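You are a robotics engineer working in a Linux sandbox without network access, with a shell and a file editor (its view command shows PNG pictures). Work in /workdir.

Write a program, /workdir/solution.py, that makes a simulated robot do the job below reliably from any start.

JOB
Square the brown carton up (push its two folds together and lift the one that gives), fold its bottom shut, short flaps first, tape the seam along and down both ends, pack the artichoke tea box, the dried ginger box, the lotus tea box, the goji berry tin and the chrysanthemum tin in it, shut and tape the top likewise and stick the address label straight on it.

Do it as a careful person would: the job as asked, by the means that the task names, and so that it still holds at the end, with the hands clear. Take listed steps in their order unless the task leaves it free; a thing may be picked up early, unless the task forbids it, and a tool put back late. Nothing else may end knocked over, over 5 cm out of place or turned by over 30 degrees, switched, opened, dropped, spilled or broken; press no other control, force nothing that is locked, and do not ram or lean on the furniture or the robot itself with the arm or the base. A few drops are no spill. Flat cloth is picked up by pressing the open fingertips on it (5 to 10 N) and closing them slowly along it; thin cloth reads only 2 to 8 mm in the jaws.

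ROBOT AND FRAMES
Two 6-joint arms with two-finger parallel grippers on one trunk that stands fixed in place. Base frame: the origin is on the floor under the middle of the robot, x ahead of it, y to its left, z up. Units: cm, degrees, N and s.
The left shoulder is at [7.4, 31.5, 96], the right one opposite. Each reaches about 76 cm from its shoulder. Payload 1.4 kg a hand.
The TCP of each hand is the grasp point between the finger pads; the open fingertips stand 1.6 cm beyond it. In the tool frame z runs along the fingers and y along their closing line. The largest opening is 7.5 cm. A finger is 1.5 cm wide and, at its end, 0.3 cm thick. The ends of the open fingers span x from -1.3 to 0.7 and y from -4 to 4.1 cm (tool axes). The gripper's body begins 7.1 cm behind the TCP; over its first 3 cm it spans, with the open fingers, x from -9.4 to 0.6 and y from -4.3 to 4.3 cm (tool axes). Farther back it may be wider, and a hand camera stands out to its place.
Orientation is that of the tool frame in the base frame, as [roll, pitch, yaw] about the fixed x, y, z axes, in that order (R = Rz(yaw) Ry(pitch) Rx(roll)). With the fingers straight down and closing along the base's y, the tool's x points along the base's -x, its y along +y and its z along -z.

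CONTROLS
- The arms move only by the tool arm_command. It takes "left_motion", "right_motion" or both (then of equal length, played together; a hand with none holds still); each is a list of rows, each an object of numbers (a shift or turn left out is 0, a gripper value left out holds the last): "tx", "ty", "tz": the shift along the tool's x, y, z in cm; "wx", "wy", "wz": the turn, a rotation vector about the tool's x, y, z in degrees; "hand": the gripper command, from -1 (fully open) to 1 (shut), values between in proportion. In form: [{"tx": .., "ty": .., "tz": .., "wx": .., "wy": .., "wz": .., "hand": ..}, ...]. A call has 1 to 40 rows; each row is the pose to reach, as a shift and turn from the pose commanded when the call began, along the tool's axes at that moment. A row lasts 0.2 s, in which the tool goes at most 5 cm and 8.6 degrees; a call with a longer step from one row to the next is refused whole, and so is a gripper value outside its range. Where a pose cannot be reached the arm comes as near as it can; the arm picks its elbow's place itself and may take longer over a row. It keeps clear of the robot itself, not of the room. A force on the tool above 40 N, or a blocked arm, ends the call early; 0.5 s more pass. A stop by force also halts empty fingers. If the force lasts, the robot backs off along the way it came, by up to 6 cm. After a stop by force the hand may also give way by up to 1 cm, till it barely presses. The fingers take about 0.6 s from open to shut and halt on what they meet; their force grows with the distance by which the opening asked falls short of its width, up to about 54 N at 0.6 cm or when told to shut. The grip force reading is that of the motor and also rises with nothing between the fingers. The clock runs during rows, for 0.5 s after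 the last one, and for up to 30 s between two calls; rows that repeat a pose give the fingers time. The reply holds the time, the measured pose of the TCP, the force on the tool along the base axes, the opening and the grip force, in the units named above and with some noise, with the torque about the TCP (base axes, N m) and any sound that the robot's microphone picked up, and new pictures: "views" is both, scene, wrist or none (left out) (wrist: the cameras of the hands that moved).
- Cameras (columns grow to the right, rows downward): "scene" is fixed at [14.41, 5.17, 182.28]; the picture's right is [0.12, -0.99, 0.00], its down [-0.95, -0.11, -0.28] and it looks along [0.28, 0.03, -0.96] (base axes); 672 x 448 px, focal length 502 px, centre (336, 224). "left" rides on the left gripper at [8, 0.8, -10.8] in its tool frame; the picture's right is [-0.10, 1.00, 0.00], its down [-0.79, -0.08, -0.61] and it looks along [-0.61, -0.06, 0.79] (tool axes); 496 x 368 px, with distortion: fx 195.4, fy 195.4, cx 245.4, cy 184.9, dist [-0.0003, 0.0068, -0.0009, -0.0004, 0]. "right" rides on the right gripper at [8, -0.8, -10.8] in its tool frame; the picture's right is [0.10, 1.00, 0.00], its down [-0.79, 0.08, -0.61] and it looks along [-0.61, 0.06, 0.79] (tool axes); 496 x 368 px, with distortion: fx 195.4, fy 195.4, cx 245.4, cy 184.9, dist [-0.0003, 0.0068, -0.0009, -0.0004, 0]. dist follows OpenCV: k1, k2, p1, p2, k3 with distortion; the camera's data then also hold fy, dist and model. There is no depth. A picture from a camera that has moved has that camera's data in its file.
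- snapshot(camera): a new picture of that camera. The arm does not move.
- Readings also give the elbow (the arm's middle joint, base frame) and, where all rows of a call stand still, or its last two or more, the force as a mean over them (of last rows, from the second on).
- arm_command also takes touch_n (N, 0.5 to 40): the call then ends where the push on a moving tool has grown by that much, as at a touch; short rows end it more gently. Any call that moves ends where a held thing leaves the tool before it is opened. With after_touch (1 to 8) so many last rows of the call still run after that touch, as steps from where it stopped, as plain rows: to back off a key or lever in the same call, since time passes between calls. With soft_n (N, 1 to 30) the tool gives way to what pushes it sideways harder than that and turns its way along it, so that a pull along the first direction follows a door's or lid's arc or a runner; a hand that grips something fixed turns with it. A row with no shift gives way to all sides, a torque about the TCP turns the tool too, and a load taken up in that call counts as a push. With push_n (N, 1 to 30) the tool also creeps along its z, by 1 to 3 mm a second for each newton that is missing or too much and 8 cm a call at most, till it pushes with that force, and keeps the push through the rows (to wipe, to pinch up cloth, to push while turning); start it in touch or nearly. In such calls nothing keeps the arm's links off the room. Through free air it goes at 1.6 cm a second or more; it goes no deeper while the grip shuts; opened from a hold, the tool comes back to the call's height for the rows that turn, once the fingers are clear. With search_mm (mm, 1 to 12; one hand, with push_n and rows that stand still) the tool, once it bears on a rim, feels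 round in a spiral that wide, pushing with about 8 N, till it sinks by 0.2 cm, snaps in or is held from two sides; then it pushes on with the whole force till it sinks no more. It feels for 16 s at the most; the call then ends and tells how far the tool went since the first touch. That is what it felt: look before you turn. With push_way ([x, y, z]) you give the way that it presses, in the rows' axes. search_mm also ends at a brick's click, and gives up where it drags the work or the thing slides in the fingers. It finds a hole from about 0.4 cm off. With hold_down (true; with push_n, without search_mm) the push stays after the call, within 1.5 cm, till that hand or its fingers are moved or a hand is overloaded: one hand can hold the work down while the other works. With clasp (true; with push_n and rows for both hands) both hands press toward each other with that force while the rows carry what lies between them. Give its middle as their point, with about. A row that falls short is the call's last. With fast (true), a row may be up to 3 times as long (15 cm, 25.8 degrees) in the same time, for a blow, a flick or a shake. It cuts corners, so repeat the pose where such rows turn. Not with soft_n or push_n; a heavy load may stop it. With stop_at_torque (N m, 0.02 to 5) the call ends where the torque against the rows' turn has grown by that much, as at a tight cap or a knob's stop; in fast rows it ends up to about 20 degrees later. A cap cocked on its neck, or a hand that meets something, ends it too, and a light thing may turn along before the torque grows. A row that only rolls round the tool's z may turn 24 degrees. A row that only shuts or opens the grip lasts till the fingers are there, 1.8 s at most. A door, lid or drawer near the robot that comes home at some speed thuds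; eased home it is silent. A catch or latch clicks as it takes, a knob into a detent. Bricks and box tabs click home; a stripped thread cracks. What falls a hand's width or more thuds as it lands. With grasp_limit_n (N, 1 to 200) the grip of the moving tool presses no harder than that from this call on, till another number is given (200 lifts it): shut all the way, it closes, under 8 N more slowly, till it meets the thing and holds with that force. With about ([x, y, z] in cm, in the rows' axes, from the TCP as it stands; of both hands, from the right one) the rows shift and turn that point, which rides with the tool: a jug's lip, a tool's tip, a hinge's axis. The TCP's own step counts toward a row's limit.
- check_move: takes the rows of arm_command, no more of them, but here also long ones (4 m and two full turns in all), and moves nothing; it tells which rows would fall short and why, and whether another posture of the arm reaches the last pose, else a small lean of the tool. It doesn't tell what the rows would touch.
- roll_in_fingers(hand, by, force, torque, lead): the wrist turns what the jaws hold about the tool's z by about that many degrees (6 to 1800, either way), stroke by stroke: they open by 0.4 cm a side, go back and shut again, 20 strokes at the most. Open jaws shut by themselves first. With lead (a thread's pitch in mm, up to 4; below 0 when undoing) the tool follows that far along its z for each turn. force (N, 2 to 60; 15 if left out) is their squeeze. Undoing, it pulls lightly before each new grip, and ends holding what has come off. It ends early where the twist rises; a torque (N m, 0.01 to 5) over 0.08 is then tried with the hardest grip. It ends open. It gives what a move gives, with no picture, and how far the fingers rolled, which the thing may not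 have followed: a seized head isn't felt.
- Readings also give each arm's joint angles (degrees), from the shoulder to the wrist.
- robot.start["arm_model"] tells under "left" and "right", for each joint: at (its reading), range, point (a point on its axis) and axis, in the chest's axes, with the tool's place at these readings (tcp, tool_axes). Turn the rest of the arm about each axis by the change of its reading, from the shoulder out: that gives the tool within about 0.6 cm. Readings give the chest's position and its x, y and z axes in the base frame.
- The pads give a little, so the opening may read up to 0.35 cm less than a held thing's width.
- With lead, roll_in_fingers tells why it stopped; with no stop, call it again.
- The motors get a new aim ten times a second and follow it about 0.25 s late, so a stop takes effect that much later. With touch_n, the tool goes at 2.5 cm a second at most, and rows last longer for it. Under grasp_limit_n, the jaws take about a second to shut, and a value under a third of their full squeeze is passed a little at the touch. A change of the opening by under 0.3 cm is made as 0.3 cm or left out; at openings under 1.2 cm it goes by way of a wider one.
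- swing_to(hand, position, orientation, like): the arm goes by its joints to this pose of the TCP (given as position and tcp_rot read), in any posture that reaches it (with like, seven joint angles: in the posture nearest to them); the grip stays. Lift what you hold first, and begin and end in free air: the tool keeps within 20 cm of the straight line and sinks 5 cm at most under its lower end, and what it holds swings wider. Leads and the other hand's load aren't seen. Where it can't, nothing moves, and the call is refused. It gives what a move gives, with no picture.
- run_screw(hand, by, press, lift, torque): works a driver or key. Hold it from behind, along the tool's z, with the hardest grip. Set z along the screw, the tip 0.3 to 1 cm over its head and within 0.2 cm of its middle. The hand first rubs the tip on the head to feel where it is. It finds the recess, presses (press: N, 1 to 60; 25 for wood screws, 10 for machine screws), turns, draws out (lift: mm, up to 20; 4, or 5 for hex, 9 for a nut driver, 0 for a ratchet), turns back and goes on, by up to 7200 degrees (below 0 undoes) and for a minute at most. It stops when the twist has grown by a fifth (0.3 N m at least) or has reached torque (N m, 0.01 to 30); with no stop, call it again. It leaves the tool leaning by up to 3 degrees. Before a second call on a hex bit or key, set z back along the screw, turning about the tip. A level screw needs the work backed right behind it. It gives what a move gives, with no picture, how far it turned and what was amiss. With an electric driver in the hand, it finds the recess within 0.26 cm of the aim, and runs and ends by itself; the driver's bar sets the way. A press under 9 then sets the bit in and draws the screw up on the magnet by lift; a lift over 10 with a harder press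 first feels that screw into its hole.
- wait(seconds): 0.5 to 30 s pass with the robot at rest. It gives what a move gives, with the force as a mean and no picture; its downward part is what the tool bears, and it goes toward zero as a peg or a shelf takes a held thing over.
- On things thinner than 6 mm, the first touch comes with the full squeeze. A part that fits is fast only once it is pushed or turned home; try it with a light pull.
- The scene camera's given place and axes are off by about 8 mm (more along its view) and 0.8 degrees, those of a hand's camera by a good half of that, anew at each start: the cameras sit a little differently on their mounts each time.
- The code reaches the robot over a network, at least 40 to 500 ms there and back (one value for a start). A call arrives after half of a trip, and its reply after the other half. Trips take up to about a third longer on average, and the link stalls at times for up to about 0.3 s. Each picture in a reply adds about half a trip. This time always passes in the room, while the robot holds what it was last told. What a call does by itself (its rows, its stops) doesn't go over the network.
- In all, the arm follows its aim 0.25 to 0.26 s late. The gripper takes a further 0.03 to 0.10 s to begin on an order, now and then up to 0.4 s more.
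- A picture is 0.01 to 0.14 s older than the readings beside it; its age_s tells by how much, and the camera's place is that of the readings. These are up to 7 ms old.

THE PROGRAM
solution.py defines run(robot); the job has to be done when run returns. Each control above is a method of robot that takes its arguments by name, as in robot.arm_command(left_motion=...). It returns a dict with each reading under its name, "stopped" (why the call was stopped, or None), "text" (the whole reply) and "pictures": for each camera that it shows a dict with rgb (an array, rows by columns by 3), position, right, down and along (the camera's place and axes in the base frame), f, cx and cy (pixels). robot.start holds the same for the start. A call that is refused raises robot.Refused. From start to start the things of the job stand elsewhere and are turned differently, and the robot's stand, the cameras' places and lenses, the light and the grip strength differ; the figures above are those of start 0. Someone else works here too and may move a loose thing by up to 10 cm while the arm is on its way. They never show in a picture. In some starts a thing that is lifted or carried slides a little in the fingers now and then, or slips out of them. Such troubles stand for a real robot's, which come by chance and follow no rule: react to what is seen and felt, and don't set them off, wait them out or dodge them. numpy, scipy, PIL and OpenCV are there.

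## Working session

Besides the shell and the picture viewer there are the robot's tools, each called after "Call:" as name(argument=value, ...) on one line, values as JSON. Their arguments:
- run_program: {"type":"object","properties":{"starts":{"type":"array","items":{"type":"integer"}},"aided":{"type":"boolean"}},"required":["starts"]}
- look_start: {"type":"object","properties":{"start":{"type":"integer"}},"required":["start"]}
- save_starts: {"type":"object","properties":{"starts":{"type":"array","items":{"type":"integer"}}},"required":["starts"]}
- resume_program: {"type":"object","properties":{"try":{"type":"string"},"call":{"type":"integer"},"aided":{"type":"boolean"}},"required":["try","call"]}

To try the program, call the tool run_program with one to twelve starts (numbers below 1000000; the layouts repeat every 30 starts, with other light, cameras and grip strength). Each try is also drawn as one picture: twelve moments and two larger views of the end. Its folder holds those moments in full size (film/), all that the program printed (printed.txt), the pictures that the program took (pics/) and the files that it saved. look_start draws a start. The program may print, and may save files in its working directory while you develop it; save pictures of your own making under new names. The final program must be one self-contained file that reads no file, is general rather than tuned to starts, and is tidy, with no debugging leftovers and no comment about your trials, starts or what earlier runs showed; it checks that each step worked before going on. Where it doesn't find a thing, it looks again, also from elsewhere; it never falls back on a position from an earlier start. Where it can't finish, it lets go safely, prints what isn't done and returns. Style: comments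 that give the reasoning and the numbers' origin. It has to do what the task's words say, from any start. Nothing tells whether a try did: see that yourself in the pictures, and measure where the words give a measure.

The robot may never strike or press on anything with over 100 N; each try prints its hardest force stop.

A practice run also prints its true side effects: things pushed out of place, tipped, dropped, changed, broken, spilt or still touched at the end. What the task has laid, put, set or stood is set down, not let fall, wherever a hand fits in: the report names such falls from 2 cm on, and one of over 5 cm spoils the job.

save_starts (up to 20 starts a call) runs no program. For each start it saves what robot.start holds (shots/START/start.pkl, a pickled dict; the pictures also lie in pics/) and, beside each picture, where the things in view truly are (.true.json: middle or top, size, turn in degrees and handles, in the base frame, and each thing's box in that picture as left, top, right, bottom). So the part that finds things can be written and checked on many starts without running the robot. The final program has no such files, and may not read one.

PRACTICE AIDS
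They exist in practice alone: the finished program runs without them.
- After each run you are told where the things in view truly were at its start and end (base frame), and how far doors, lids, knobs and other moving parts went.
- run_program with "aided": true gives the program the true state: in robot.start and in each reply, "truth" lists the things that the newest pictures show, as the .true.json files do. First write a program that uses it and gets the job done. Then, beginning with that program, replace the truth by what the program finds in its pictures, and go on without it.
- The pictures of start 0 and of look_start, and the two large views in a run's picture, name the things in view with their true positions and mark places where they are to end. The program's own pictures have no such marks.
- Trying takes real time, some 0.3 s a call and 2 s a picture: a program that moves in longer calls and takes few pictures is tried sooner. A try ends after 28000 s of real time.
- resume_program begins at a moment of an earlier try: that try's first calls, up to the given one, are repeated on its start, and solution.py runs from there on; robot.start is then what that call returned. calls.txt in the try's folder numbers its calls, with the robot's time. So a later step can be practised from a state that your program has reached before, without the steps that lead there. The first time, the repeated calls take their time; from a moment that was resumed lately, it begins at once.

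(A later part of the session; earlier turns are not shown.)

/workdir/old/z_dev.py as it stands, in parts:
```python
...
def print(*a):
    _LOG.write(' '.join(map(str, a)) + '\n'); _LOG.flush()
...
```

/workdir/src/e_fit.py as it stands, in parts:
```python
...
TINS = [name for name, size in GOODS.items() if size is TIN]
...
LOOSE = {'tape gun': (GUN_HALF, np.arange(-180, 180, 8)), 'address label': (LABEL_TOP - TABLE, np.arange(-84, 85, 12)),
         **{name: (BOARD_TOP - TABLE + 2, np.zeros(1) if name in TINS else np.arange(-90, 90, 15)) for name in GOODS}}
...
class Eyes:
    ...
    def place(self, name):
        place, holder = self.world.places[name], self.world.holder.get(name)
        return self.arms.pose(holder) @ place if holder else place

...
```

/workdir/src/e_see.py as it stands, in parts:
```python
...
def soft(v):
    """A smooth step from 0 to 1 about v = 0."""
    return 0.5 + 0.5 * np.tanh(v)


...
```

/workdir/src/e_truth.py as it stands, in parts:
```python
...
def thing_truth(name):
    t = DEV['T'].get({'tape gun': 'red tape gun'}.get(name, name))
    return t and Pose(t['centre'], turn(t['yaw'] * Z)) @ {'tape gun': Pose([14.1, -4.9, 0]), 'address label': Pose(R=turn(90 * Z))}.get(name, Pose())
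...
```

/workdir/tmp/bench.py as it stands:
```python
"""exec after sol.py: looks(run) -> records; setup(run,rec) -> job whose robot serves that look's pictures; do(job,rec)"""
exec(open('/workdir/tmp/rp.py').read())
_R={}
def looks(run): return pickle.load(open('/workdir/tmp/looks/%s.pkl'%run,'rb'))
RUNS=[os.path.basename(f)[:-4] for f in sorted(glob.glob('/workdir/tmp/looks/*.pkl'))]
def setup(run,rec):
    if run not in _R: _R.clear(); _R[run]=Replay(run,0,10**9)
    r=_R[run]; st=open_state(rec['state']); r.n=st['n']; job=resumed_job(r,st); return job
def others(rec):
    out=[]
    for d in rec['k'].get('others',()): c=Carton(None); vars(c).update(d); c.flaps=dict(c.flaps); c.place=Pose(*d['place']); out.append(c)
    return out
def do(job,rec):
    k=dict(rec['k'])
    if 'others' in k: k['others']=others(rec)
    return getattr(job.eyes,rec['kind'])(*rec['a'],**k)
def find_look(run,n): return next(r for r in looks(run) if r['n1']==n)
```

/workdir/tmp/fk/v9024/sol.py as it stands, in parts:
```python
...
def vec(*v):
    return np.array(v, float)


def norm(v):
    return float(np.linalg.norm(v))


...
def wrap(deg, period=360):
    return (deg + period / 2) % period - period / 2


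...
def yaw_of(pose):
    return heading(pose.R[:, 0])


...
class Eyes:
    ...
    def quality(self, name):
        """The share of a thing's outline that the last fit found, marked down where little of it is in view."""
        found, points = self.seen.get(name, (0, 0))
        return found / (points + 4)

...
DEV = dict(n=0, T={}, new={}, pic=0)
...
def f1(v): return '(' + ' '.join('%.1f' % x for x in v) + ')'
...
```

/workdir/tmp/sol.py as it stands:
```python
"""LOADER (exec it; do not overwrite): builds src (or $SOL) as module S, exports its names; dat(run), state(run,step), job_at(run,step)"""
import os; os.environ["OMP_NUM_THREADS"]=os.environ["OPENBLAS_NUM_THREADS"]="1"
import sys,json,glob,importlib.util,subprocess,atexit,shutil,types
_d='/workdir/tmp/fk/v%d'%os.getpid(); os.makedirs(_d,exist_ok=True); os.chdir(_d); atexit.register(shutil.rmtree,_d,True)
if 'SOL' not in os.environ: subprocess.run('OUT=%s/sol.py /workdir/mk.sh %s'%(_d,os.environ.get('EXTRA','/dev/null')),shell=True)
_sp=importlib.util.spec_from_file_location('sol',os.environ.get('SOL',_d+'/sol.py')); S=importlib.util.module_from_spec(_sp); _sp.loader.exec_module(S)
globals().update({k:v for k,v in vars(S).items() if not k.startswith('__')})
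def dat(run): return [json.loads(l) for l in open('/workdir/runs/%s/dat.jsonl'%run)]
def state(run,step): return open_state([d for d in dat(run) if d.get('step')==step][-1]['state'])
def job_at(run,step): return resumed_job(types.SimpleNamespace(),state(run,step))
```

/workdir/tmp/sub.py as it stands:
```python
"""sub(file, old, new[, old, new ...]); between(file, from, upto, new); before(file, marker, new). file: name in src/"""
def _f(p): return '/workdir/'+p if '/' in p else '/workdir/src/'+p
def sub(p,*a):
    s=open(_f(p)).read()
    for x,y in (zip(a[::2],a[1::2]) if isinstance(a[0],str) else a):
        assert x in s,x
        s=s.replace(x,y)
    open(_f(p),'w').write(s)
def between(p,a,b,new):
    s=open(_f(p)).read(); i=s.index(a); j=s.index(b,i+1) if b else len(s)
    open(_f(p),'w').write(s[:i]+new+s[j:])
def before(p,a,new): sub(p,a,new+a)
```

View /workdir/tmp/a.png

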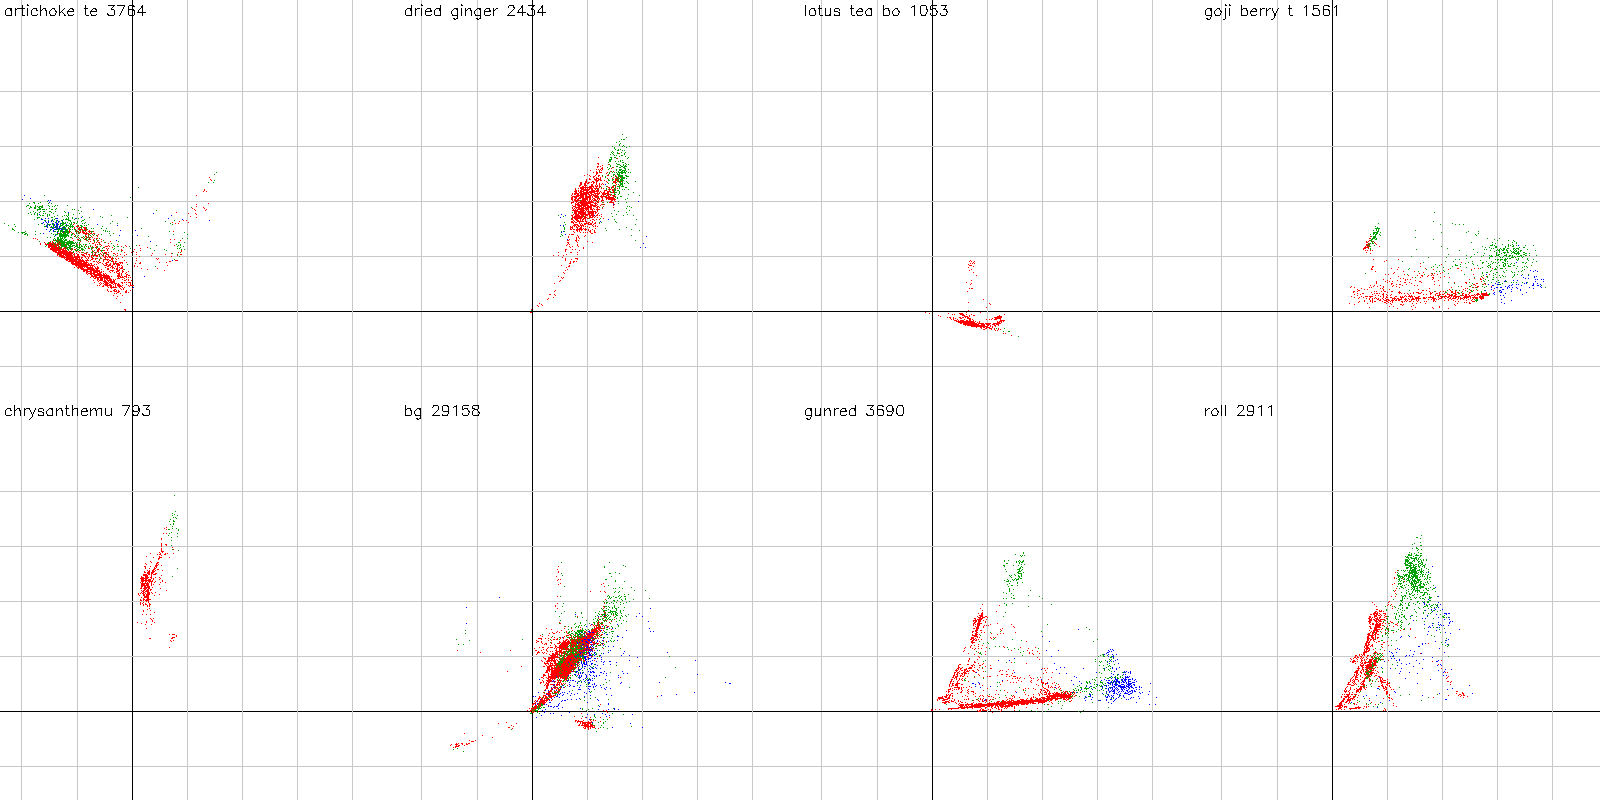

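```bash
cd /workdir/tmp && cat > ed3.py <<'E'
from sub import *
between('e_see.py',"# Colours as (log","def soft",'''# Colours are points (log red/green, log green/blue) after white balance. Glare and print draw a colour toward grey
# and shade deepens it, so each is a sector of that plane: its direction, half its width, and its least strength.
WOOD = vec(0.30, 0.37)
COLOURS = dict(green=(137, 22, 0.15), pink=(-18, 9, 0.2), red=(11, 9, 0.45), yellow=(82, 5, 0.85), orange=(62, 5, 0.85))


''')
between('e_see.py',"                middle, spread = COLOURS","            self.maps[material] =",'''                hue, half, least = COLOURS[material]
                strength, off = np.linalg.norm(chroma, axis=2), abs(wrap(np.degrees(np.arctan2(chroma[..., 1], chroma[..., 0])) - hue))
                like = soft((0.05 + strength * np.radians(half - off)) / 0.04) * soft((strength - least + 0.5 * np.minimum(self.light + 1.3, 0)) / 0.08)
''')
E
python3 ed3.py; cat > bg.py <<'E'
"""goods/gun/label benchmark"""
exec(open('/workdir/tmp/sol.py').read()); exec(open('/workdir/tmp/bench.py').read())
exec(sys.argv[2] if len(sys.argv)>2 else '')
part=int(sys.argv[1]); rows=[]
for R in RUNS[part::2]:
    for rec in looks(R):
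        if rec['kind']!='look_at' or rec['k'].get('within')==5: continue
        j=setup(R,rec); e=j.eyes; name=rec['a'][0]; p0=j.world.places[name]
        if name=='address label' and rec['T'][name]['tilt']>5: continue
        try: ok=do(j,rec)
        except KeyError: continue
        p,t=e.place(name),thing_truth(name); d=t.p-p.p; dy=wrap(yaw_of(t)-yaw_of(p),180)*(name not in TINS); sc=rec['a'][1:]
        if not os.environ.get('Q') and(norm(d[:2])>1.5 or abs(dy)>4 or not ok or e.quality(name)<.6): print(R[9:],rec['n1'],name[:6],len(sc),'q%.2f/%d'%(e.quality(name),e.seen.get(name,(0,0))[1]),DEV['second'],f1([*d,dy]),'prior %.1f'%norm(t.p-p0.p),ok)
        rows.append((name,e.quality(name),norm(d[:2]),abs(d[2]),abs(dy)))
for n in LOOSE:
    r=np.array([x[1:] for x in rows if x[0]==n])
    if len(r): print('%-8s'%n[:8],len(r),'q',np.percentile(r[:,0],(10,50)).round(2),'xy',np.percentile(r[:,1],(50,90)).round(1),'z',np.percentile(r[:,2],90).round(1),'yaw',np.percentile(r[:,3],90).round(1))
E
cat rec.out | grep -v replay | tr '\n' ' '; pgrep -f rec.py | wc -l; (python3 bg.py 0 > o0.txt 2>&1 & python3 bg.py 1 > o1.txt 2>&1; wait); grep -hv replay o0.txt o1.txt
```

```text
031_start0 46 031_start1 67 031_start13 8 KeyError(365) 031_start13 48 031_start18 46 031_start17 82 031_start19 17 031_start2 25 3
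0 307 artich 2 q0.43/50 1/2 (-0.7 0.2 0.4 12.5) prior 4.9 True
0 328 artich 2 q0.63/40 0/2 (-1.4 -1.2 1.0 4.3) prior 1.9 True
18 119 tape g 2 q0.81/157 0/1 (-2.6 1.6 0.0 -10.8) prior 3.8 True
18 149 tape g 2 q0.76/139 0/2 (-2.0 1.7 0.0 -9.2) prior 2.0 True
18 278 dried  2 q0.57/57 1/2 (-0.8 0.4 0.1 -1.4) prior 0.9 True
18 317 artich 2 q0.88/46 1/2 (-1.7 0.2 0.7 1.6) prior 1.0 True
18 331 artich 2 q0.61/43 1/2 (-3.6 0.8 0.8 5.6) prior 2.0 True
18 345 artich 2 q0.20/16 1/2 (-4.3 2.5 0.7 -89.9) prior 3.3 False
tape gun 6 q [0.79 0.95] xy [1.  2.9] z 0.0 yaw 10.0
artichok 10 q [0.41 0.88] xy [0.9 3.8] z 0.8 yaw 20.2
dried gi 3 q [0.63 0.9 ] xy [0.4 0.8] z 0.1 yaw 1.2
lotus te 3 q [0.88 0.91] xy [0.3 0.5] z 0.0 yaw 0.5
goji ber 4 q [0.64 0.67] xy [0.5 0.8] z 0.4 yaw 0.0
chrysant 3 q [0.72 0.89] xy [0.3 0.8] z 0.2 yaw 0.0
1 283 goji b 2 q0.70/32 1/2 (-2.0 0.5 1.0 -0.0) prior 1.0 True
17 246 lotus  2 q0.29/46 1/2 (-2.6 -2.6 -0.3 60.5) prior 2.5 False
17 322 goji b 2 q0.58/55 1/2 (0.5 -1.2 0.5 -0.0) prior 0.7 True
17 420 tape g 2 q0.81/166 0/1 (-3.1 2.1 0.0 -20.3) prior 4.8 True
17 423 tape g 2 q0.77/166 0/2 (-3.2 2.1 0.0 -21.2) prior 3.8 False
19 119 tape g 2 q0.80/179 0/1 (-3.0 1.8 0.0 -8.6) prior 4.2 True
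tape gun 9 q [0.8  0.92] xy [0.6 3.7] z 0.0 yaw 20.5
address  3 q [0.75 0.92] xy [0.7 0.7] z 0.1 yaw 1.1
artichok 3 q [0.92 0.93] xy [1.  1.1] z 0.2 yaw 1.9
dried gi 2 q [0.8  0.81] xy [1. 1.] z 0.3 yaw 1.6
lotus te 8 q [0.57 0.78] xy [0.6 1.7] z 0.3 yaw 19.4
goji ber 2 q [0.59 0.64] xy [1.7 2. ] z 0.9 yaw 0.0
chrysant 2 q [0.83 0.86] xy [0.7 0.7] z 0.2 yaw 0.0
```

```bash
cd /workdir && wc -l src/*.py && cat tmp/rec.out | tail -5 && ls tmp/looks && ps aux | grep -c "rec.py"
```

```text
   113 src/a_geom.py
   115 src/b_arm.py
   218 src/c_move.py
   155 src/d_things.py
   373 src/e_fit.py
   188 src/e_see.py
    64 src/e_truth.py
   185 src/f_poses.py
   812 src/g_job.py
    56 src/z_dev.py
  2279 total
replay: out of step at 328
replay: out of step at 329
replay: out of step at 330
031_start21 64
031_start24 72
031_start0.pkl
031_start1.pkl
031_start13.pkl
031_start17.pkl
031_start18.pkl
031_start19.pkl
031_start2.pkl
031_start21.pkl
031_start24.pkl
4
```

```bash
cd /workdir && cat src/a_geom.py src/b_arm.py
```

```text
import collections
import copy
import functools
import itertools
import math
import re

import cv2
import numpy as np
from scipy.spatial import ConvexHull
from scipy.spatial.transform import Rotation

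SIDES = ('left', 'right')
X, Y, Z = np.eye(3)


def vec(*v):
    return np.array(v, float)


def norm(v):
    return float(np.linalg.norm(v))


def unit(v):
    return np.asarray(v, float) / norm(v)


def sin(deg):
    return math.sin(math.radians(deg))


def cos(deg):
    return math.cos(math.radians(deg))


def wrap(deg, period=360):
    return (deg + period / 2) % period - period / 2


def heading(v):
    return math.degrees(math.atan2(v[1], v[0]))


def turn(v):
    """Rotation matrix of a rotation vector in degrees."""
    return cv2.Rodrigues(np.radians(np.asarray(v, float)))[0]


def turn_of(R):
    return np.degrees(Rotation.from_matrix(R).as_rotvec())


def nearest_rotation(M):
    u, _, vt = np.linalg.svd(M)
    return u @ vt


def frame(z, y):
    """Axes with z as given and y as near to the given one as it can be."""
    z = unit(z)
    x = unit(np.cross(y, z))
    return np.column_stack([x, np.cross(z, x), z])


def tool(yaw=0, pitch=0, roll=0, spin=0):
    """Fingers down, then spun about themselves, raised to point ahead (pitch),
    leaned to point to the left (roll) and turned about the vertical (yaw)."""
    return turn(yaw * Z) @ turn(roll * X) @ turn(-pitch * Y) @ frame(-Z, Y) @ turn(spin * Z)


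class Pose:
    """A place and its axes; 'a @ b' is b, given in a's axes."""

    def __init__(self, p=(0, 0, 0), R=None):
        self.p = np.array(p, float)
        self.R = np.eye(3) if R is None else R
        self.push = None

    def pushing(self, force, at=None):
        """This pose for a hand that is to push with a force (in the pose's outer axes) at a point of the tool."""
        pose = Pose(self.p, self.R)
        pose.push = (np.asarray(force, float), TIP if at is None else at)
        return pose

    def __matmul__(self, other):
        if isinstance(other, Pose):
            pose = Pose(self.p + self.R @ other.p, self.R @ other.R)
            pose.push = other.push and (self.R @ other.push[0], other.push[1])
            return pose
        return self.p + np.asarray(other, float) @ self.R.T

    def __add__(self, shift):
        return Pose(self.p + shift, self.R)

    def __sub__(self, shift):
        return Pose(self.p - shift, self.R)

    def inv(self):
        return Pose(-self.R.T @ self.p, self.R.T)

    def toward(self, other, share):
        return Pose(self.p + share * (other.p - self.p), self.R @ turn(share * turn_of(self.R.T @ other.R)))

    def gap(self, other):
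        return norm(other.p - self.p), norm(turn_of(self.R.T @ other.R))


TIP = vec(0, 0, 1.6)  # the fingertips in the tool frame


def tip_at(point, R):
    return Pose(point - R @ TIP, R)


# ---------------------------------------------------------------- the arms' shape and reach

JOINTS = [0, 1, 3, 4, 5, 6]  # the third of the seven readings belongs to no joint
SQUARE = vec(0, 0, 90, 0, 90, 0)  # the posture with the upper arm upright and the rest pointing ahead
WRIST = vec(-4.45, 0, -16.7)  # where the last two axes cross, in the tool frame (arm model)


def beads(a, b, radius, count):
    """Balls (x, y, z, radius) in a row."""
    return np.c_[np.linspace(a, b, count), np.full(count, radius)]


def hand_balls(opening):
    """The gripper in its tool frame: two wedge-shaped fingers, the body and the camera on its stalk."""
    balls = [beads((8, 0, -10.8), (9, 0, -12.2), 2, 2), beads((1, 0, -13), (6, 0, -13), 1, 3)]
    for s in (1, -1):
        y = s * opening / 2
        balls += [beads((-0.3, y, 1.1), (-0.3, y + s, -6), 0.8, 5), beads((-1.6, y, -0.8), (-7.6, y + s, -6), 0.8, 5),
                  beads((-8.2, 3.4 * s, -7.8), (-0.7, 3.3 * s, -8.3), 1.6, 4), [(-7.9, 3.4 * s, -7.6, 2.2)]]
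    return np.vstack(balls)


class Chain:
    """Kinematics of one arm, from the robot's own arm model. Joint angles come in rows."""

    def __init__(self, start, side):
        model, chest = start['arm_model'][side], np.array(start['chest position'])
        self.zero = np.array(model['at'])[JOINTS]
        self.low, self.high = np.array(model['range'])[JOINTS].T
        self.points = np.array(model['point'])[JOINTS] + chest
        self.axes = np.array([unit(model['axis'][j]) for j in JOINTS])
        self.tcp = Pose(np.array(model['tcp']) + chest, nearest_rotation(np.array(model['tool_axes']).T))
        self.points, self.axes, self.tcp, self.zero = *self.links(SQUARE), self.pose(SQUARE), SQUARE
        _, shoulder, elbow, bend, _, _ = self.points
        wrist = self.tcp @ WRIST
        self.upper, self.fore, self.stub = norm(elbow - shoulder), norm(bend - elbow), norm(wrist - bend)
        self.straight = math.degrees(math.asin((bend - elbow)[2] / self.fore))
        self.low[2] = self.straight + 10  # the elbow keeps some bend, so that it can still give
        # The links as the scene camera shows them, by the joint that each one follows.
        self.balls = {1: beads(shoulder + 9 * Z, elbow, 4.5, 4),
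                      2: beads(elbow + [3, 0, 5], bend, 4, 6),
                      3: beads(wrist + 6 * Z, wrist, 3.6, 2),
                      4: beads(wrist + 3 * X, wrist + 6 * X, 3.4, 2)}

    def frames(self, Q):
        """For each joint, how its link has turned and shifted from the square posture."""
        angles = np.radians(np.atleast_2d(Q) - self.zero)[:, :, None, None]
        R, t, frames = np.eye(3), np.zeros(3), []
        for j, (point, axis) in enumerate(zip(self.points, self.axes)):
            K = np.cross(np.eye(3), axis)
            own = np.eye(3) + np.sin(angles[:, j]) * K + (1 - np.cos(angles[:, j])) * (K @ K)
            t, R = t + (R @ (point - own @ point)[..., None])[..., 0], R @ own
            frames.append((R, t))
        return frames

    def links(self, q):
        frames = self.frames(q)
        return (np.array([R[0] @ point + t[0] for (R, t), point in zip(frames, self.points)]),
                np.array([R[0] @ axis for (R, _), axis in zip(frames, self.axes)]))

    def poses(self, Q):
        return [Pose(t, R) @ self.tcp for R, t in zip(*self.frames(Q)[-1])]

    def pose(self, q):
        return self.poses(q)[0]

    def solve(self, poses):
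        """Joint angles for poses, elbow up. A pose too far away gets a straight elbow."""
        R, wrist = np.array([p.R for p in poses]), np.array([p @ WRIST for p in poses]) - self.points[0]
        base = np.arctan2(wrist[:, 1], wrist[:, 0])
        out = np.c_[np.cos(base), np.sin(base), 0 * base]
        along = R[:, :, 2]
        pitch = np.arctan2(-along[:, 2], (along * out).sum(1))
        sway = np.arcsin(np.clip((along * np.cross(Z, out)).sum(1), -1, 1))
        under = -np.sin(pitch)[:, None] * out - np.cos(pitch)[:, None] * Z
        roll = np.arctan2((np.cross(R[:, :, 0], under) * along).sum(1), (R[:, :, 0] * under).sum(1))
        shoulder = self.points[1] - self.points[0]
        r = np.hypot(*wrist.T[:2]) - shoulder[0] - self.stub * np.cos(pitch)
        z = wrist[:, 2] - shoulder[2] + self.stub * np.sin(pitch)
        bend = np.arccos(np.clip((r * r + z * z - self.upper ** 2 - self.fore ** 2) / (2 * self.upper * self.fore), -1, 1))
        lean = np.arctan2(r, z) - np.arctan2(self.fore * np.sin(bend), self.upper + self.fore * np.cos(bend))
        elbow = bend + math.radians(self.straight)
        sense = np.sign(self.axes[0, 2])  # the two arms count these three joints as mirror images
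        return np.degrees(np.c_[sense * base, lean, elbow, pitch - lean - elbow + np.pi / 2, np.pi / 2 - sense * sway, -sense * roll])

    def margin(self, Q):
        """Degrees left to the nearest joint limit."""
        return np.minimum(Q - self.low, self.high - Q).min(-1)

    def body(self, Q, hand):
        """The arm's balls and those given in the tool frame, as (postures, balls, 4)."""
        frames = self.frames(Q)
        parts = [*self.balls.items(), (5, np.c_[self.tcp @ hand[:, :3], hand[:, 3]])]
        centres = np.concatenate([b[:, :3] @ frames[j][0].transpose(0, 2, 1) + frames[j][1][:, None] for j, b in parts], 1)
        radii = np.concatenate([b[:, 3] for _, b in parts])
        return np.dstack([centres, np.broadcast_to(radii, centres.shape[:2])])


class Block:
    """A box to keep clear of: its middle's pose and its size."""

    def __init__(self, pose, size):
        self.pose, self.half = pose, np.asarray(size, float) / 2

    def gap(self, balls):
        d = abs(self.pose.inv() @ balls[..., :3]) - self.half
        return (np.linalg.norm(np.maximum(d, 0), axis=-1) + np.minimum(d.max(-1), 0) - balls[..., 3]).min(-1)


def gap_between(a, b):
    """The least gap between two sets of balls, posture by posture."""
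    squares = (a[..., :3] ** 2).sum(-1)[:, :, None] + (b[..., :3] ** 2).sum(-1)[:, None] - 2 * a[..., :3] @ b[..., :3].transpose(0, 2, 1)
    return (np.sqrt(np.maximum(squares, 0)) - a[:, :, None, 3] - b[:, None, :, 3]).min((1, 2))
```

```bash
cd /workdir && cat src/c_move.py src/d_things.py
```

```text
# ---------------------------------------------------------------- moving the arms

STIFFNESS = vec(80, 80, 80, 10, 10, 10)  # N m per radian, from how far the tool gives under a known force
ROW_S = 0.2
CLEAR, APART = 3, 7  # gaps kept on the way: to things, and between the arms (the robot itself halts at 5)


class Trouble(Exception):
    """A step has not worked."""


def other(side):
    return 'right' if side == 'left' else 'left'


class Arms:
    """Moves the arms to poses in the base frame. The joints are soft, so the pose sent (the
    aim) lies beyond the pose wanted (the goal) by what the push and the load will bend them."""

    def __init__(self, robot, obstacles):
        self.robot, self.obstacles, self.reply = robot, obstacles, robot.start
        self.chain = {s: Chain(robot.start, s) for s in SIDES}
        self.fault = {s: np.zeros(6) for s in SIDES}  # what the joints' readings are off by; the cameras find it
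        self.read = {s: self.reading(s) for s in SIDES}
        self.goal, self.aim = dict(self.read), dict(self.read)
        self.adrift = set()  # arms whose aim the robot has changed on its own
        self.load = dict.fromkeys(SIDES)  # a weight as an upward force, and its point in the tool frame
        self.held = dict.fromkeys(SIDES, np.zeros((0, 4)))  # balls in the tool frame
        self.dice = np.random.default_rng(0)

    def call(self, control, **args):
        self.reply = getattr(self.robot, control)(**args)
        self.read = {s: self.reading(s) for s in SIDES}
        trace(self, control, self.reply)  #D
        return self.reply

    def reading(self, side):
        angles = self.reply[side + '_tcp_rot']
        return Pose(self.reply[side + '_position'], Rotation.from_euler('xyz', angles, degrees=True).as_matrix())

    def pose(self, side):
        """Where the tool truly is."""
        chain, q = self.chain[side], np.array(self.reply[side + '_joint angles'])[JOINTS]
        read, true = chain.poses([q, q + self.fault[side]])
        return true @ read.inv() @ self.read[side]

    def tip(self, side):
        return self.pose(side) @ TIP

    def width(self, side):
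        return self.reply[side + '_width']

    def hand(self, side):
        return np.vstack([hand_balls(self.width(side)), self.held[side]])

    def balls(self, side, pose):
        return self.chain[side].body(self.chain[side].solve([pose]), self.hand(side))

    def aims(self, side, goals):
        chain, aims = self.chain[side], []
        for goal, q in zip(goals, chain.solve(goals)):
            now, bend = chain.pose(q), -self.fault[side]
            for force, at in filter(None, (goal.push, self.load[side])):
                points, axes = chain.links(q)
                bend = bend + np.degrees(np.cross(axes, (now @ at - points) / 100) @ force / STIFFNESS)
            aims.append(chain.pose(q + bend) @ now.inv() @ goal)
        return aims

    def move(self, **args):
        if not self.try_move(**args):
            raise Trouble('an arm was held up')

    def try_move(self, speed=20, spin=40, opening=None, late=False, rest=0, **args):
        """Straight lines through the poses given as left= and right= (cm/s, for all or for each; degrees/s), then so
        many rows of rest. The fingers take their opening at once, or late. Tells whether the arms went all the way."""
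        goals = {s: args.pop(s) for s in SIDES if s in args}
        goals = {s: [g] if isinstance(g, Pose) else g for s, g in goals.items()}
        ways = {s: self.aims(s, g) for s, g in goals.items()}
        rows = {s: [self.aim[s]] for s in ways}
        for k, pace in enumerate(np.broadcast_to(speed, max(map(len, ways.values())))):
            legs = {s: (rows[s][-1], way[min(k, len(way) - 1)]) for s, way in ways.items()}
            far, round_ = np.max([a.gap(b) for a, b in legs.values()], axis=0)
            count = max(1, math.ceil(max(far / pace, round_ / spin) / ROW_S - 1e-6))
            for s, (a, b) in legs.items():
                rows[s] += [a.toward(b, (i + 1) / count) for i in range(count)]
        rows = {s: r[1:] + r[-1:] * rest for s, r in rows.items()}
        count = len(next(iter(rows.values())))
        for first in range(0, count, 40):
            part = {s: r[first:first + 40] for s, r in rows.items()}
            reply = self.call('arm_command', **{s + '_motion': [self.row(s, pose, None if late and k < count - 3 else opening)
                                                                for k, pose in enumerate(part[s], first)] for s in part}, **args)
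            self.goal.update({s: goals[s][-1] for s in part})
            self.aim.update({s: part[s][-1] for s in part})
            if reply['stopped'] or 'out of reach' in reply['text']:
                for s in SIDES if reply['stopped'] else part:
                    self.lose_aim(s, part.get(s), reply)
                return False
        return True

    def lose_aim(self, side, rows, reply):
        """After a stop the robot keeps both tools where they are; after a row out of reach, it aims about at that row."""
        short = re.search(r'out of reach[^\n]*?row (\d+)', reply['text'])
        self.goal[side] = self.pose(side)
        if short and not reply['stopped']:
            self.aim[side] = rows[min(max(int(short[1]) - 2, 0), len(rows) - 1)]
        else:
            self.aim[side], = self.aims(side, [self.goal[side]])
        self.adrift.add(side)

    def row(self, side, pose, opening):
        step = self.aim[side].inv() @ pose
        row = dict(zip(('tx', 'ty', 'tz', 'wx', 'wy', 'wz'), map(float, np.r_[step.p, turn_of(step.R)].round(4))))
        if opening and side in opening:
            row['hand'] = float(np.clip(1 - 2 * opening[side] / 7.5, -1, 1))
        return row

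    def grip(self, side, opening, **args):
        self.try_move(**{side: self.goal[side]}, opening={side: opening}, rest=2, **args)
        return self.width(side)

    def wait(self, seconds):
        self.call('wait', seconds=seconds)

    def regain_aim(self, side):
        """Rows count from the robot's aim; swing_to sets that outright. Only in free air."""
        aim, = self.aims(side, [self.goal[side]])
        self.adrift.discard(side)
        try:
            self.call('swing_to', hand=side, position=aim.p.tolist(),
                      orientation=Rotation.from_matrix(aim.R).as_euler('xyz', degrees=True).tolist(),
                      like=self.reply[side + '_joint angles'])
            self.aim[side] = aim
        except self.robot.Refused:
            self.aim[side], = self.aims(side, [self.pose(side)])

    def travel(self, opening=None, **goals):
        """Through free air to these poses, round whatever is in the way; both arms at once where they can.
        The fingers move only at the end, lest they shut on something in passing."""
        for _ in range(3):
            for side in sorted(self.adrift & set(goals)):
                self.regain_aim(side)
            blocks = self.obstacles()
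            if len(goals) == 2 and self.together(goals, blocks, opening):
                return
            order = sorted(goals, key=lambda s: -gap_between(self.balls(s, goals[s]), self.balls(other(s), self.goal[other(s)]))[0])
            if all(self.follow({s: self.route(s, goals[s], blocks, self.balls(other(s), self.goal[other(s)]))}, opening) for s in order):
                return
            for side in sorted(self.adrift & set(goals)):
                self.try_move(**{side: self.pose(side) + 2 * Z}, speed=8)
        raise Trouble('an arm cannot get where it has to go')

    def together(self, goals, blocks, opening):
        routes = {s: self.route(s, goals[s], blocks, None) for s in SIDES}
        count = max(rows[-1] for _, rows, _ in routes.values())
        left, right = (self.chain[s].body(resample(*routes[s][:2], count), self.hand(s)) for s in SIDES)
        gaps = gap_between(left, right)
        return gaps.min() > min(APART, gaps[0], gaps[-1]) - 0.5 and self.follow(routes, opening)

    def follow(self, routes, opening):
        count = max(rows[-1] for _, rows, _ in routes.values())
        ways = {s: self.chain[s].poses(resample(Q, rows, count))[1:-1] + [goal] for s, (Q, rows, goal) in routes.items()}
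        return self.try_move(**ways, speed=24, spin=42, opening=opening, late=True)

    def route(self, side, goal, blocks, other_arm):
        """The way on which the joints turn evenly if that is free, else the best of many ways
        over two points in between. Gives postures, the rows it takes to get to each, and the goal."""
        chain, start = self.chain[side], self.goal[side]
        ends = chain.solve([start, goal])
        best = np.linspace(*ends, 4)
        cost, = self.shortfall(side, best[None], blocks, other_arm)
        for spread in (6, 10, 14, 5, 3):
            if cost <= 0:
                break
            shifts = self.dice.normal(0, spread / 2, (40, 2, 3)) + [0, 0, 0.7 * spread]
            if spread > 5:
                bases = [start.toward(goal, share) for pair in self.dice.uniform(0, 0.35, (40, 2)) for share in (pair[0], 1 - pair[1])]
            else:
                bases, shifts = chain.poses(best[1:3]) * 40, shifts - [0, 0, 0.5 * spread]
            vias = chain.solve([base + shift for base, shift in zip(bases, shifts.reshape(-1, 3))])
            vias = np.clip(vias, chain.low + 4, chain.high - 4).reshape(40, 2, 6)
            ways = np.concatenate([np.tile(ends[0], (40, 1, 1)), vias, np.tile(ends[1], (40, 1, 1))], 1)
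            costs = self.shortfall(side, ways, blocks, other_arm)
            pick = np.argmin(costs + 1e-4 * np.linalg.norm(np.diff(ways, axis=1), axis=2).sum(1))
            if costs[pick] < cost:
                best, cost = ways[pick], costs[pick]
        if cost > 0: note('route', side, 'short by %.1f' % cost)  #D
        Q = np.vstack([np.linspace(a, b, 12, endpoint=False) for a, b in zip(best, best[1:])] + [ends[1:]])
        poses = chain.poses(Q)
        steps = [a.gap(b) for a, b in zip(poses, poses[1:])]
        return Q, np.cumsum([0] + [max(far / 4.2, round_ / 7.6, 1e-6) for far, round_ in steps]), goal

    def shortfall(self, side, ways, blocks, other_arm):
        """By how much each way comes too near to anything. Near its ends it may be as near as they are."""
        shares = np.linspace(0, 1, 9, endpoint=False)[:, None]
        Q = (ways[:, :-1, None] * (1 - shares) + ways[:, 1:, None] * shares).reshape(len(ways), -1, 6)
        Q = np.concatenate([Q, ways[:, -1:]], 1)
        balls = self.chain[side].body(Q.reshape(-1, 6), self.hand(side))[:, 4:]
        gaps = [block.gap(balls) - CLEAR for block in blocks]
        if other_arm is not None:
            gaps.append(gap_between(balls, other_arm) - APART)
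        gaps = np.reshape(gaps, (-1, *Q.shape[:2]))
        places = balls[:, :, :3].mean(1).reshape(*Q.shape[:2], 3)
        wanted = np.minimum(0, np.minimum(*(gaps[..., k, None] + 0.1 * np.linalg.norm(places - places[:, k, None], axis=2) for k in (0, -1))))
        return np.maximum(wanted - 0.4 - gaps, 0).max((0, 2))

    def ease(self, side, poses, blocks, hand):
        """How comfortable poses are: the gap to things in cm, or less if a joint is near its end (8 degrees count 1 cm)."""
        chain = self.chain[side]
        Q = chain.solve(poses)
        balls = chain.body(Q, hand)[:, 4:]
        return np.min([chain.margin(Q) / 8] + [block.gap(balls) for block in blocks], axis=0)


def resample(Q, rows, count):
    at = np.linspace(0, rows[-1], max(2, math.ceil(count) + 1))
    return np.column_stack([np.interp(at, rows, q) for q in Q.T])


# ---------------------------------------------------------------- the things (sizes in cm)

TABLE = 74.0
LONG, WIDE, HIGH, FLAP, CARD = 22.0, 15.0, 10.1, 7.6, 0.35  # the carton: inside length and width, walls, flaps, card
FLAT = 2  # degrees between the walls of the flat carton
OUT = dict(near=-X, left=Y, far=X, right=-Y)  # its walls, as it stands before the robot
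ENDS = dict(upper=1, lower=-1)


def spot(x, y, yaw):
    return Pose([x, y, TABLE], turn(yaw * Z))


def yaw_of(pose):
    return heading(pose.R[:, 0])


def hinge(wall):
    """Where a flap turns, seen from the middle of the rim. The short flaps lie one card lower."""
    return OUT[wall] * (WIDE + CARD) / 2 if wall in ('near', 'far') else OUT[wall] * (LONG + CARD) / 2 - CARD * Z


def on_flap(wall, angle, along, off=0):
    """A point so far along a flap that is folded in by an angle, and so far off its middle plane."""
    return hinge(wall) + along * (Z * cos(angle) - OUT[wall] * sin(angle)) + off * flap_normal(wall, angle)


def flap_normal(wall, angle):
    return OUT[wall] * cos(angle) + Z * sin(angle)


class Carton:
    """The carton as twelve plates. Its own axes: x across, y along the seam, z to the upper end.
    While it lies, that end points at the robot and the far wall is on top."""

    def __init__(self, place, lying=True, shear=FLAT):
        self.place, self.lying, self.shear = place, lying, shear
        self.flaps = {(end, wall): 0.0 for end in ENDS for wall in OUT}

    def copy(self, **changes):
        twin = Carton(self.place, self.lying, self.shear)
        twin.flaps = dict(self.flaps)
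        vars(twin).update(changes)
        return twin

    @property
    def shut(self):
        """With one end folded shut it cannot shear."""
        return 90 in self.flaps.values()

    @property
    def pose(self):
        if self.lying:
            return self.place @ Pose((CARD + WIDE / 2 * sin(self.shear)) * Z, turn(-90 * Y))
        return self.place + (HIGH / 2 + (CARD / 2 if self.flaps['lower', 'near'] else FLAP)) * Z

    @property
    def rim(self):
        return self.pose @ Pose(HIGH / 2 * Z)

    @property
    def floor(self):
        """Under the middle of the wall that it lies on."""
        return self.place @ Pose(WIDE / 2 * cos(self.shear) * Y)

    def set_flaps(self, angle, *walls):
        self.flaps.update({('upper', wall): angle for wall in walls})

    def turn_over(self):
        """Name its parts anew once it lies with the other end toward the robot."""
        mirror = dict(near='far', far='near', left='left', right='right')
        self.flaps = {(end, wall): self.flaps['lower' if end == 'upper' else 'upper', mirror[wall]] for end, wall in self.flaps}
        self.lying = True

    def plates(self):
        """Each wall and flap as a block whose x is its outward normal."""
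        slant = vec(sin(self.shear), -cos(self.shear), 0)
        plates, pose = {}, self.pose
        for wall, out in OUT.items():
            if wall in ('near', 'far'):
                normal, middle, size, width = out, out[0] * slant * WIDE / 2, (CARD, LONG, HIGH), LONG
            else:
                normal, middle, size, width = out[1] * np.cross(Z, slant), out * LONG / 2, (CARD, WIDE, HIGH - 2 * CARD), WIDE - 2 * CARD
            own = pose @ Pose(middle + normal * CARD / 2, np.column_stack([normal, np.cross(Z, normal), Z]))
            plates[wall] = Block(own, size)
            for end, sign in ENDS.items():
                fold = Pose(sign * size[2] / 2 * Z, turn(-sign * self.flaps[end, wall] * Y))
                plates[end, wall] = Block(own @ fold @ Pose(sign * FLAP / 2 * Z), (CARD, width, FLAP))
        return plates

    def points(self):
        """Points all over it, as balls of no size."""
        grid = np.array([(0, a, b) for a in np.linspace(-1, 1, 5) for b in (-1, 1)])
        return np.vstack([np.c_[plate.pose @ (grid * plate.half), np.zeros(len(grid))] for plate in self.plates().values()])


# The tape gun's axes: from the middle of its roller, x away from the handle, y toward the roll, z along the roller.
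ROLLER_R, GUN_HALF = 1.25, 2.9
GUN_BLOCKS = [((-10.5, 5.9, 0), (10.6, 10.6, 5.8)), ((-2.1, 0.9, 0), (6.8, 4.4, 5.8)), ((-23, 3.1, 0), (13, 2.4, 3))]
GUN_BALLS = np.vstack([beads((0, 0, -1.6), (0, 0, 1.6), ROLLER_R, 2), beads((-3, 1, -1.2), (-3, 1, 1.2), 1.7, 2),
                       beads((-17, 3.1, 0), (-28.5, 3.1, 0), 1.6, 5),
                       [(-10.4 + 2.4 * cos(a), 6 + 2.4 * sin(a), 0, 3) for a in range(0, 360, 60)]])
GUN_WEIGHT, GUN_BALANCE = 4.9, vec(-15.5, 3.8, 0)

BOX, TIN = vec(7.8, 4.6, 4.0), vec(5.3, 5.3, 4.0)
GOODS = {'artichoke tea box': BOX, 'dried ginger box': BOX, 'lotus tea box': BOX, 'goji berry tin': TIN, 'chrysanthemum tin': TIN}
GRIPPED = {'tape gun': 2.2, 'address label': 0, **{name: size[1] for name, size in GOODS.items()}}  # the opening that holds each
BOARD_TOP = TABLE + 0.8  # the goods stand on a cutting board

# The label's axes: from its middle, x along it into the feeder.
LABEL = vec(11.4, 7.6, 0.04)
LABEL_TOP = TABLE + 7.5
FEEDER, FEEDER_PLACE = vec(10.7, 11.9, 7.3), Pose([2.95, 0, -3.85])

# The table's axes start at its near left corner, and the instruction board's under the middle of its foot.
TABLE_OUTLINE = [(0, 0), (0, -84.4), (32.3, -105.2), (59.8, -105.2), (59.8, 0)]
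BOARD, BOARD_LEAN = vec(0.3, 42.2, 30.4), Pose(R=turn(29 * Y)) @ Pose(15.2 * Z)

# What to keep clear of, as (pose, size) in each thing's axes. With the table go the ornament on it and the water cooler beside it.
BLOCKS = {'table': [(Pose([50, -15, 3]), (18, 20, 8)), (Pose([49, -12, 6]), (11, 12, 12)), (Pose([50, 20, 6]), (45, 34, 90))],
          'instruction board': [(BOARD_LEAN, BOARD + 1)],
          'tape gun': [(Pose(middle), size) for middle, size in GUN_BLOCKS],
          'label feeder': [(Pose(-0.4 * X), FEEDER + [1, 0, 0.4])],
          'address label': [(Pose(), LABEL + 0.4 * Z)],
          **{name: [(Pose(), size)] for name, size in GOODS.items()}}
ROBOT = [Block(Pose([4.5, 0, 87]), (24, 84, 5)), Block(Pose([0, 0, 120]), (8, 8, 70))]  # its base plate and camera mast


class World:
    """Where everything was last seen or put."""

    def __init__(self):
        self.carton = None
        self.places = {}  # of the other things, by name
        self.holder = {}  # the hand that holds a thing; its place is then in that tool's frame

    def room(self, without=()):
        """What stands on and around the table, but for the carton."""
        return ROBOT + [Block(place @ pose, size) for name, place in self.places.items()
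                        if name not in without and name not in self.holder for pose, size in BLOCKS[name]]

    def table(self):
        return Block(self.places['table'] @ Pose([30, -52, -2]), (60, 104, 4))

    def obstacles(self):
        if not self.carton:  # nothing is known yet, but nothing on the table is higher than this
            return ROBOT + [Block(Pose([60, 0, TABLE]), (80, 130, 16))]
        return self.room() + [self.table()] + list(self.carton.plates().values())

    def from_edge(self, points):
        """How far points lie inside the table's near edge and its cut right corner."""
        x, y, _ = np.moveaxis(self.places['table'].inv() @ points[..., :3], -1, 0)
        return np.minimum(x, (y + 84) * cos(32) + x * sin(32))
```

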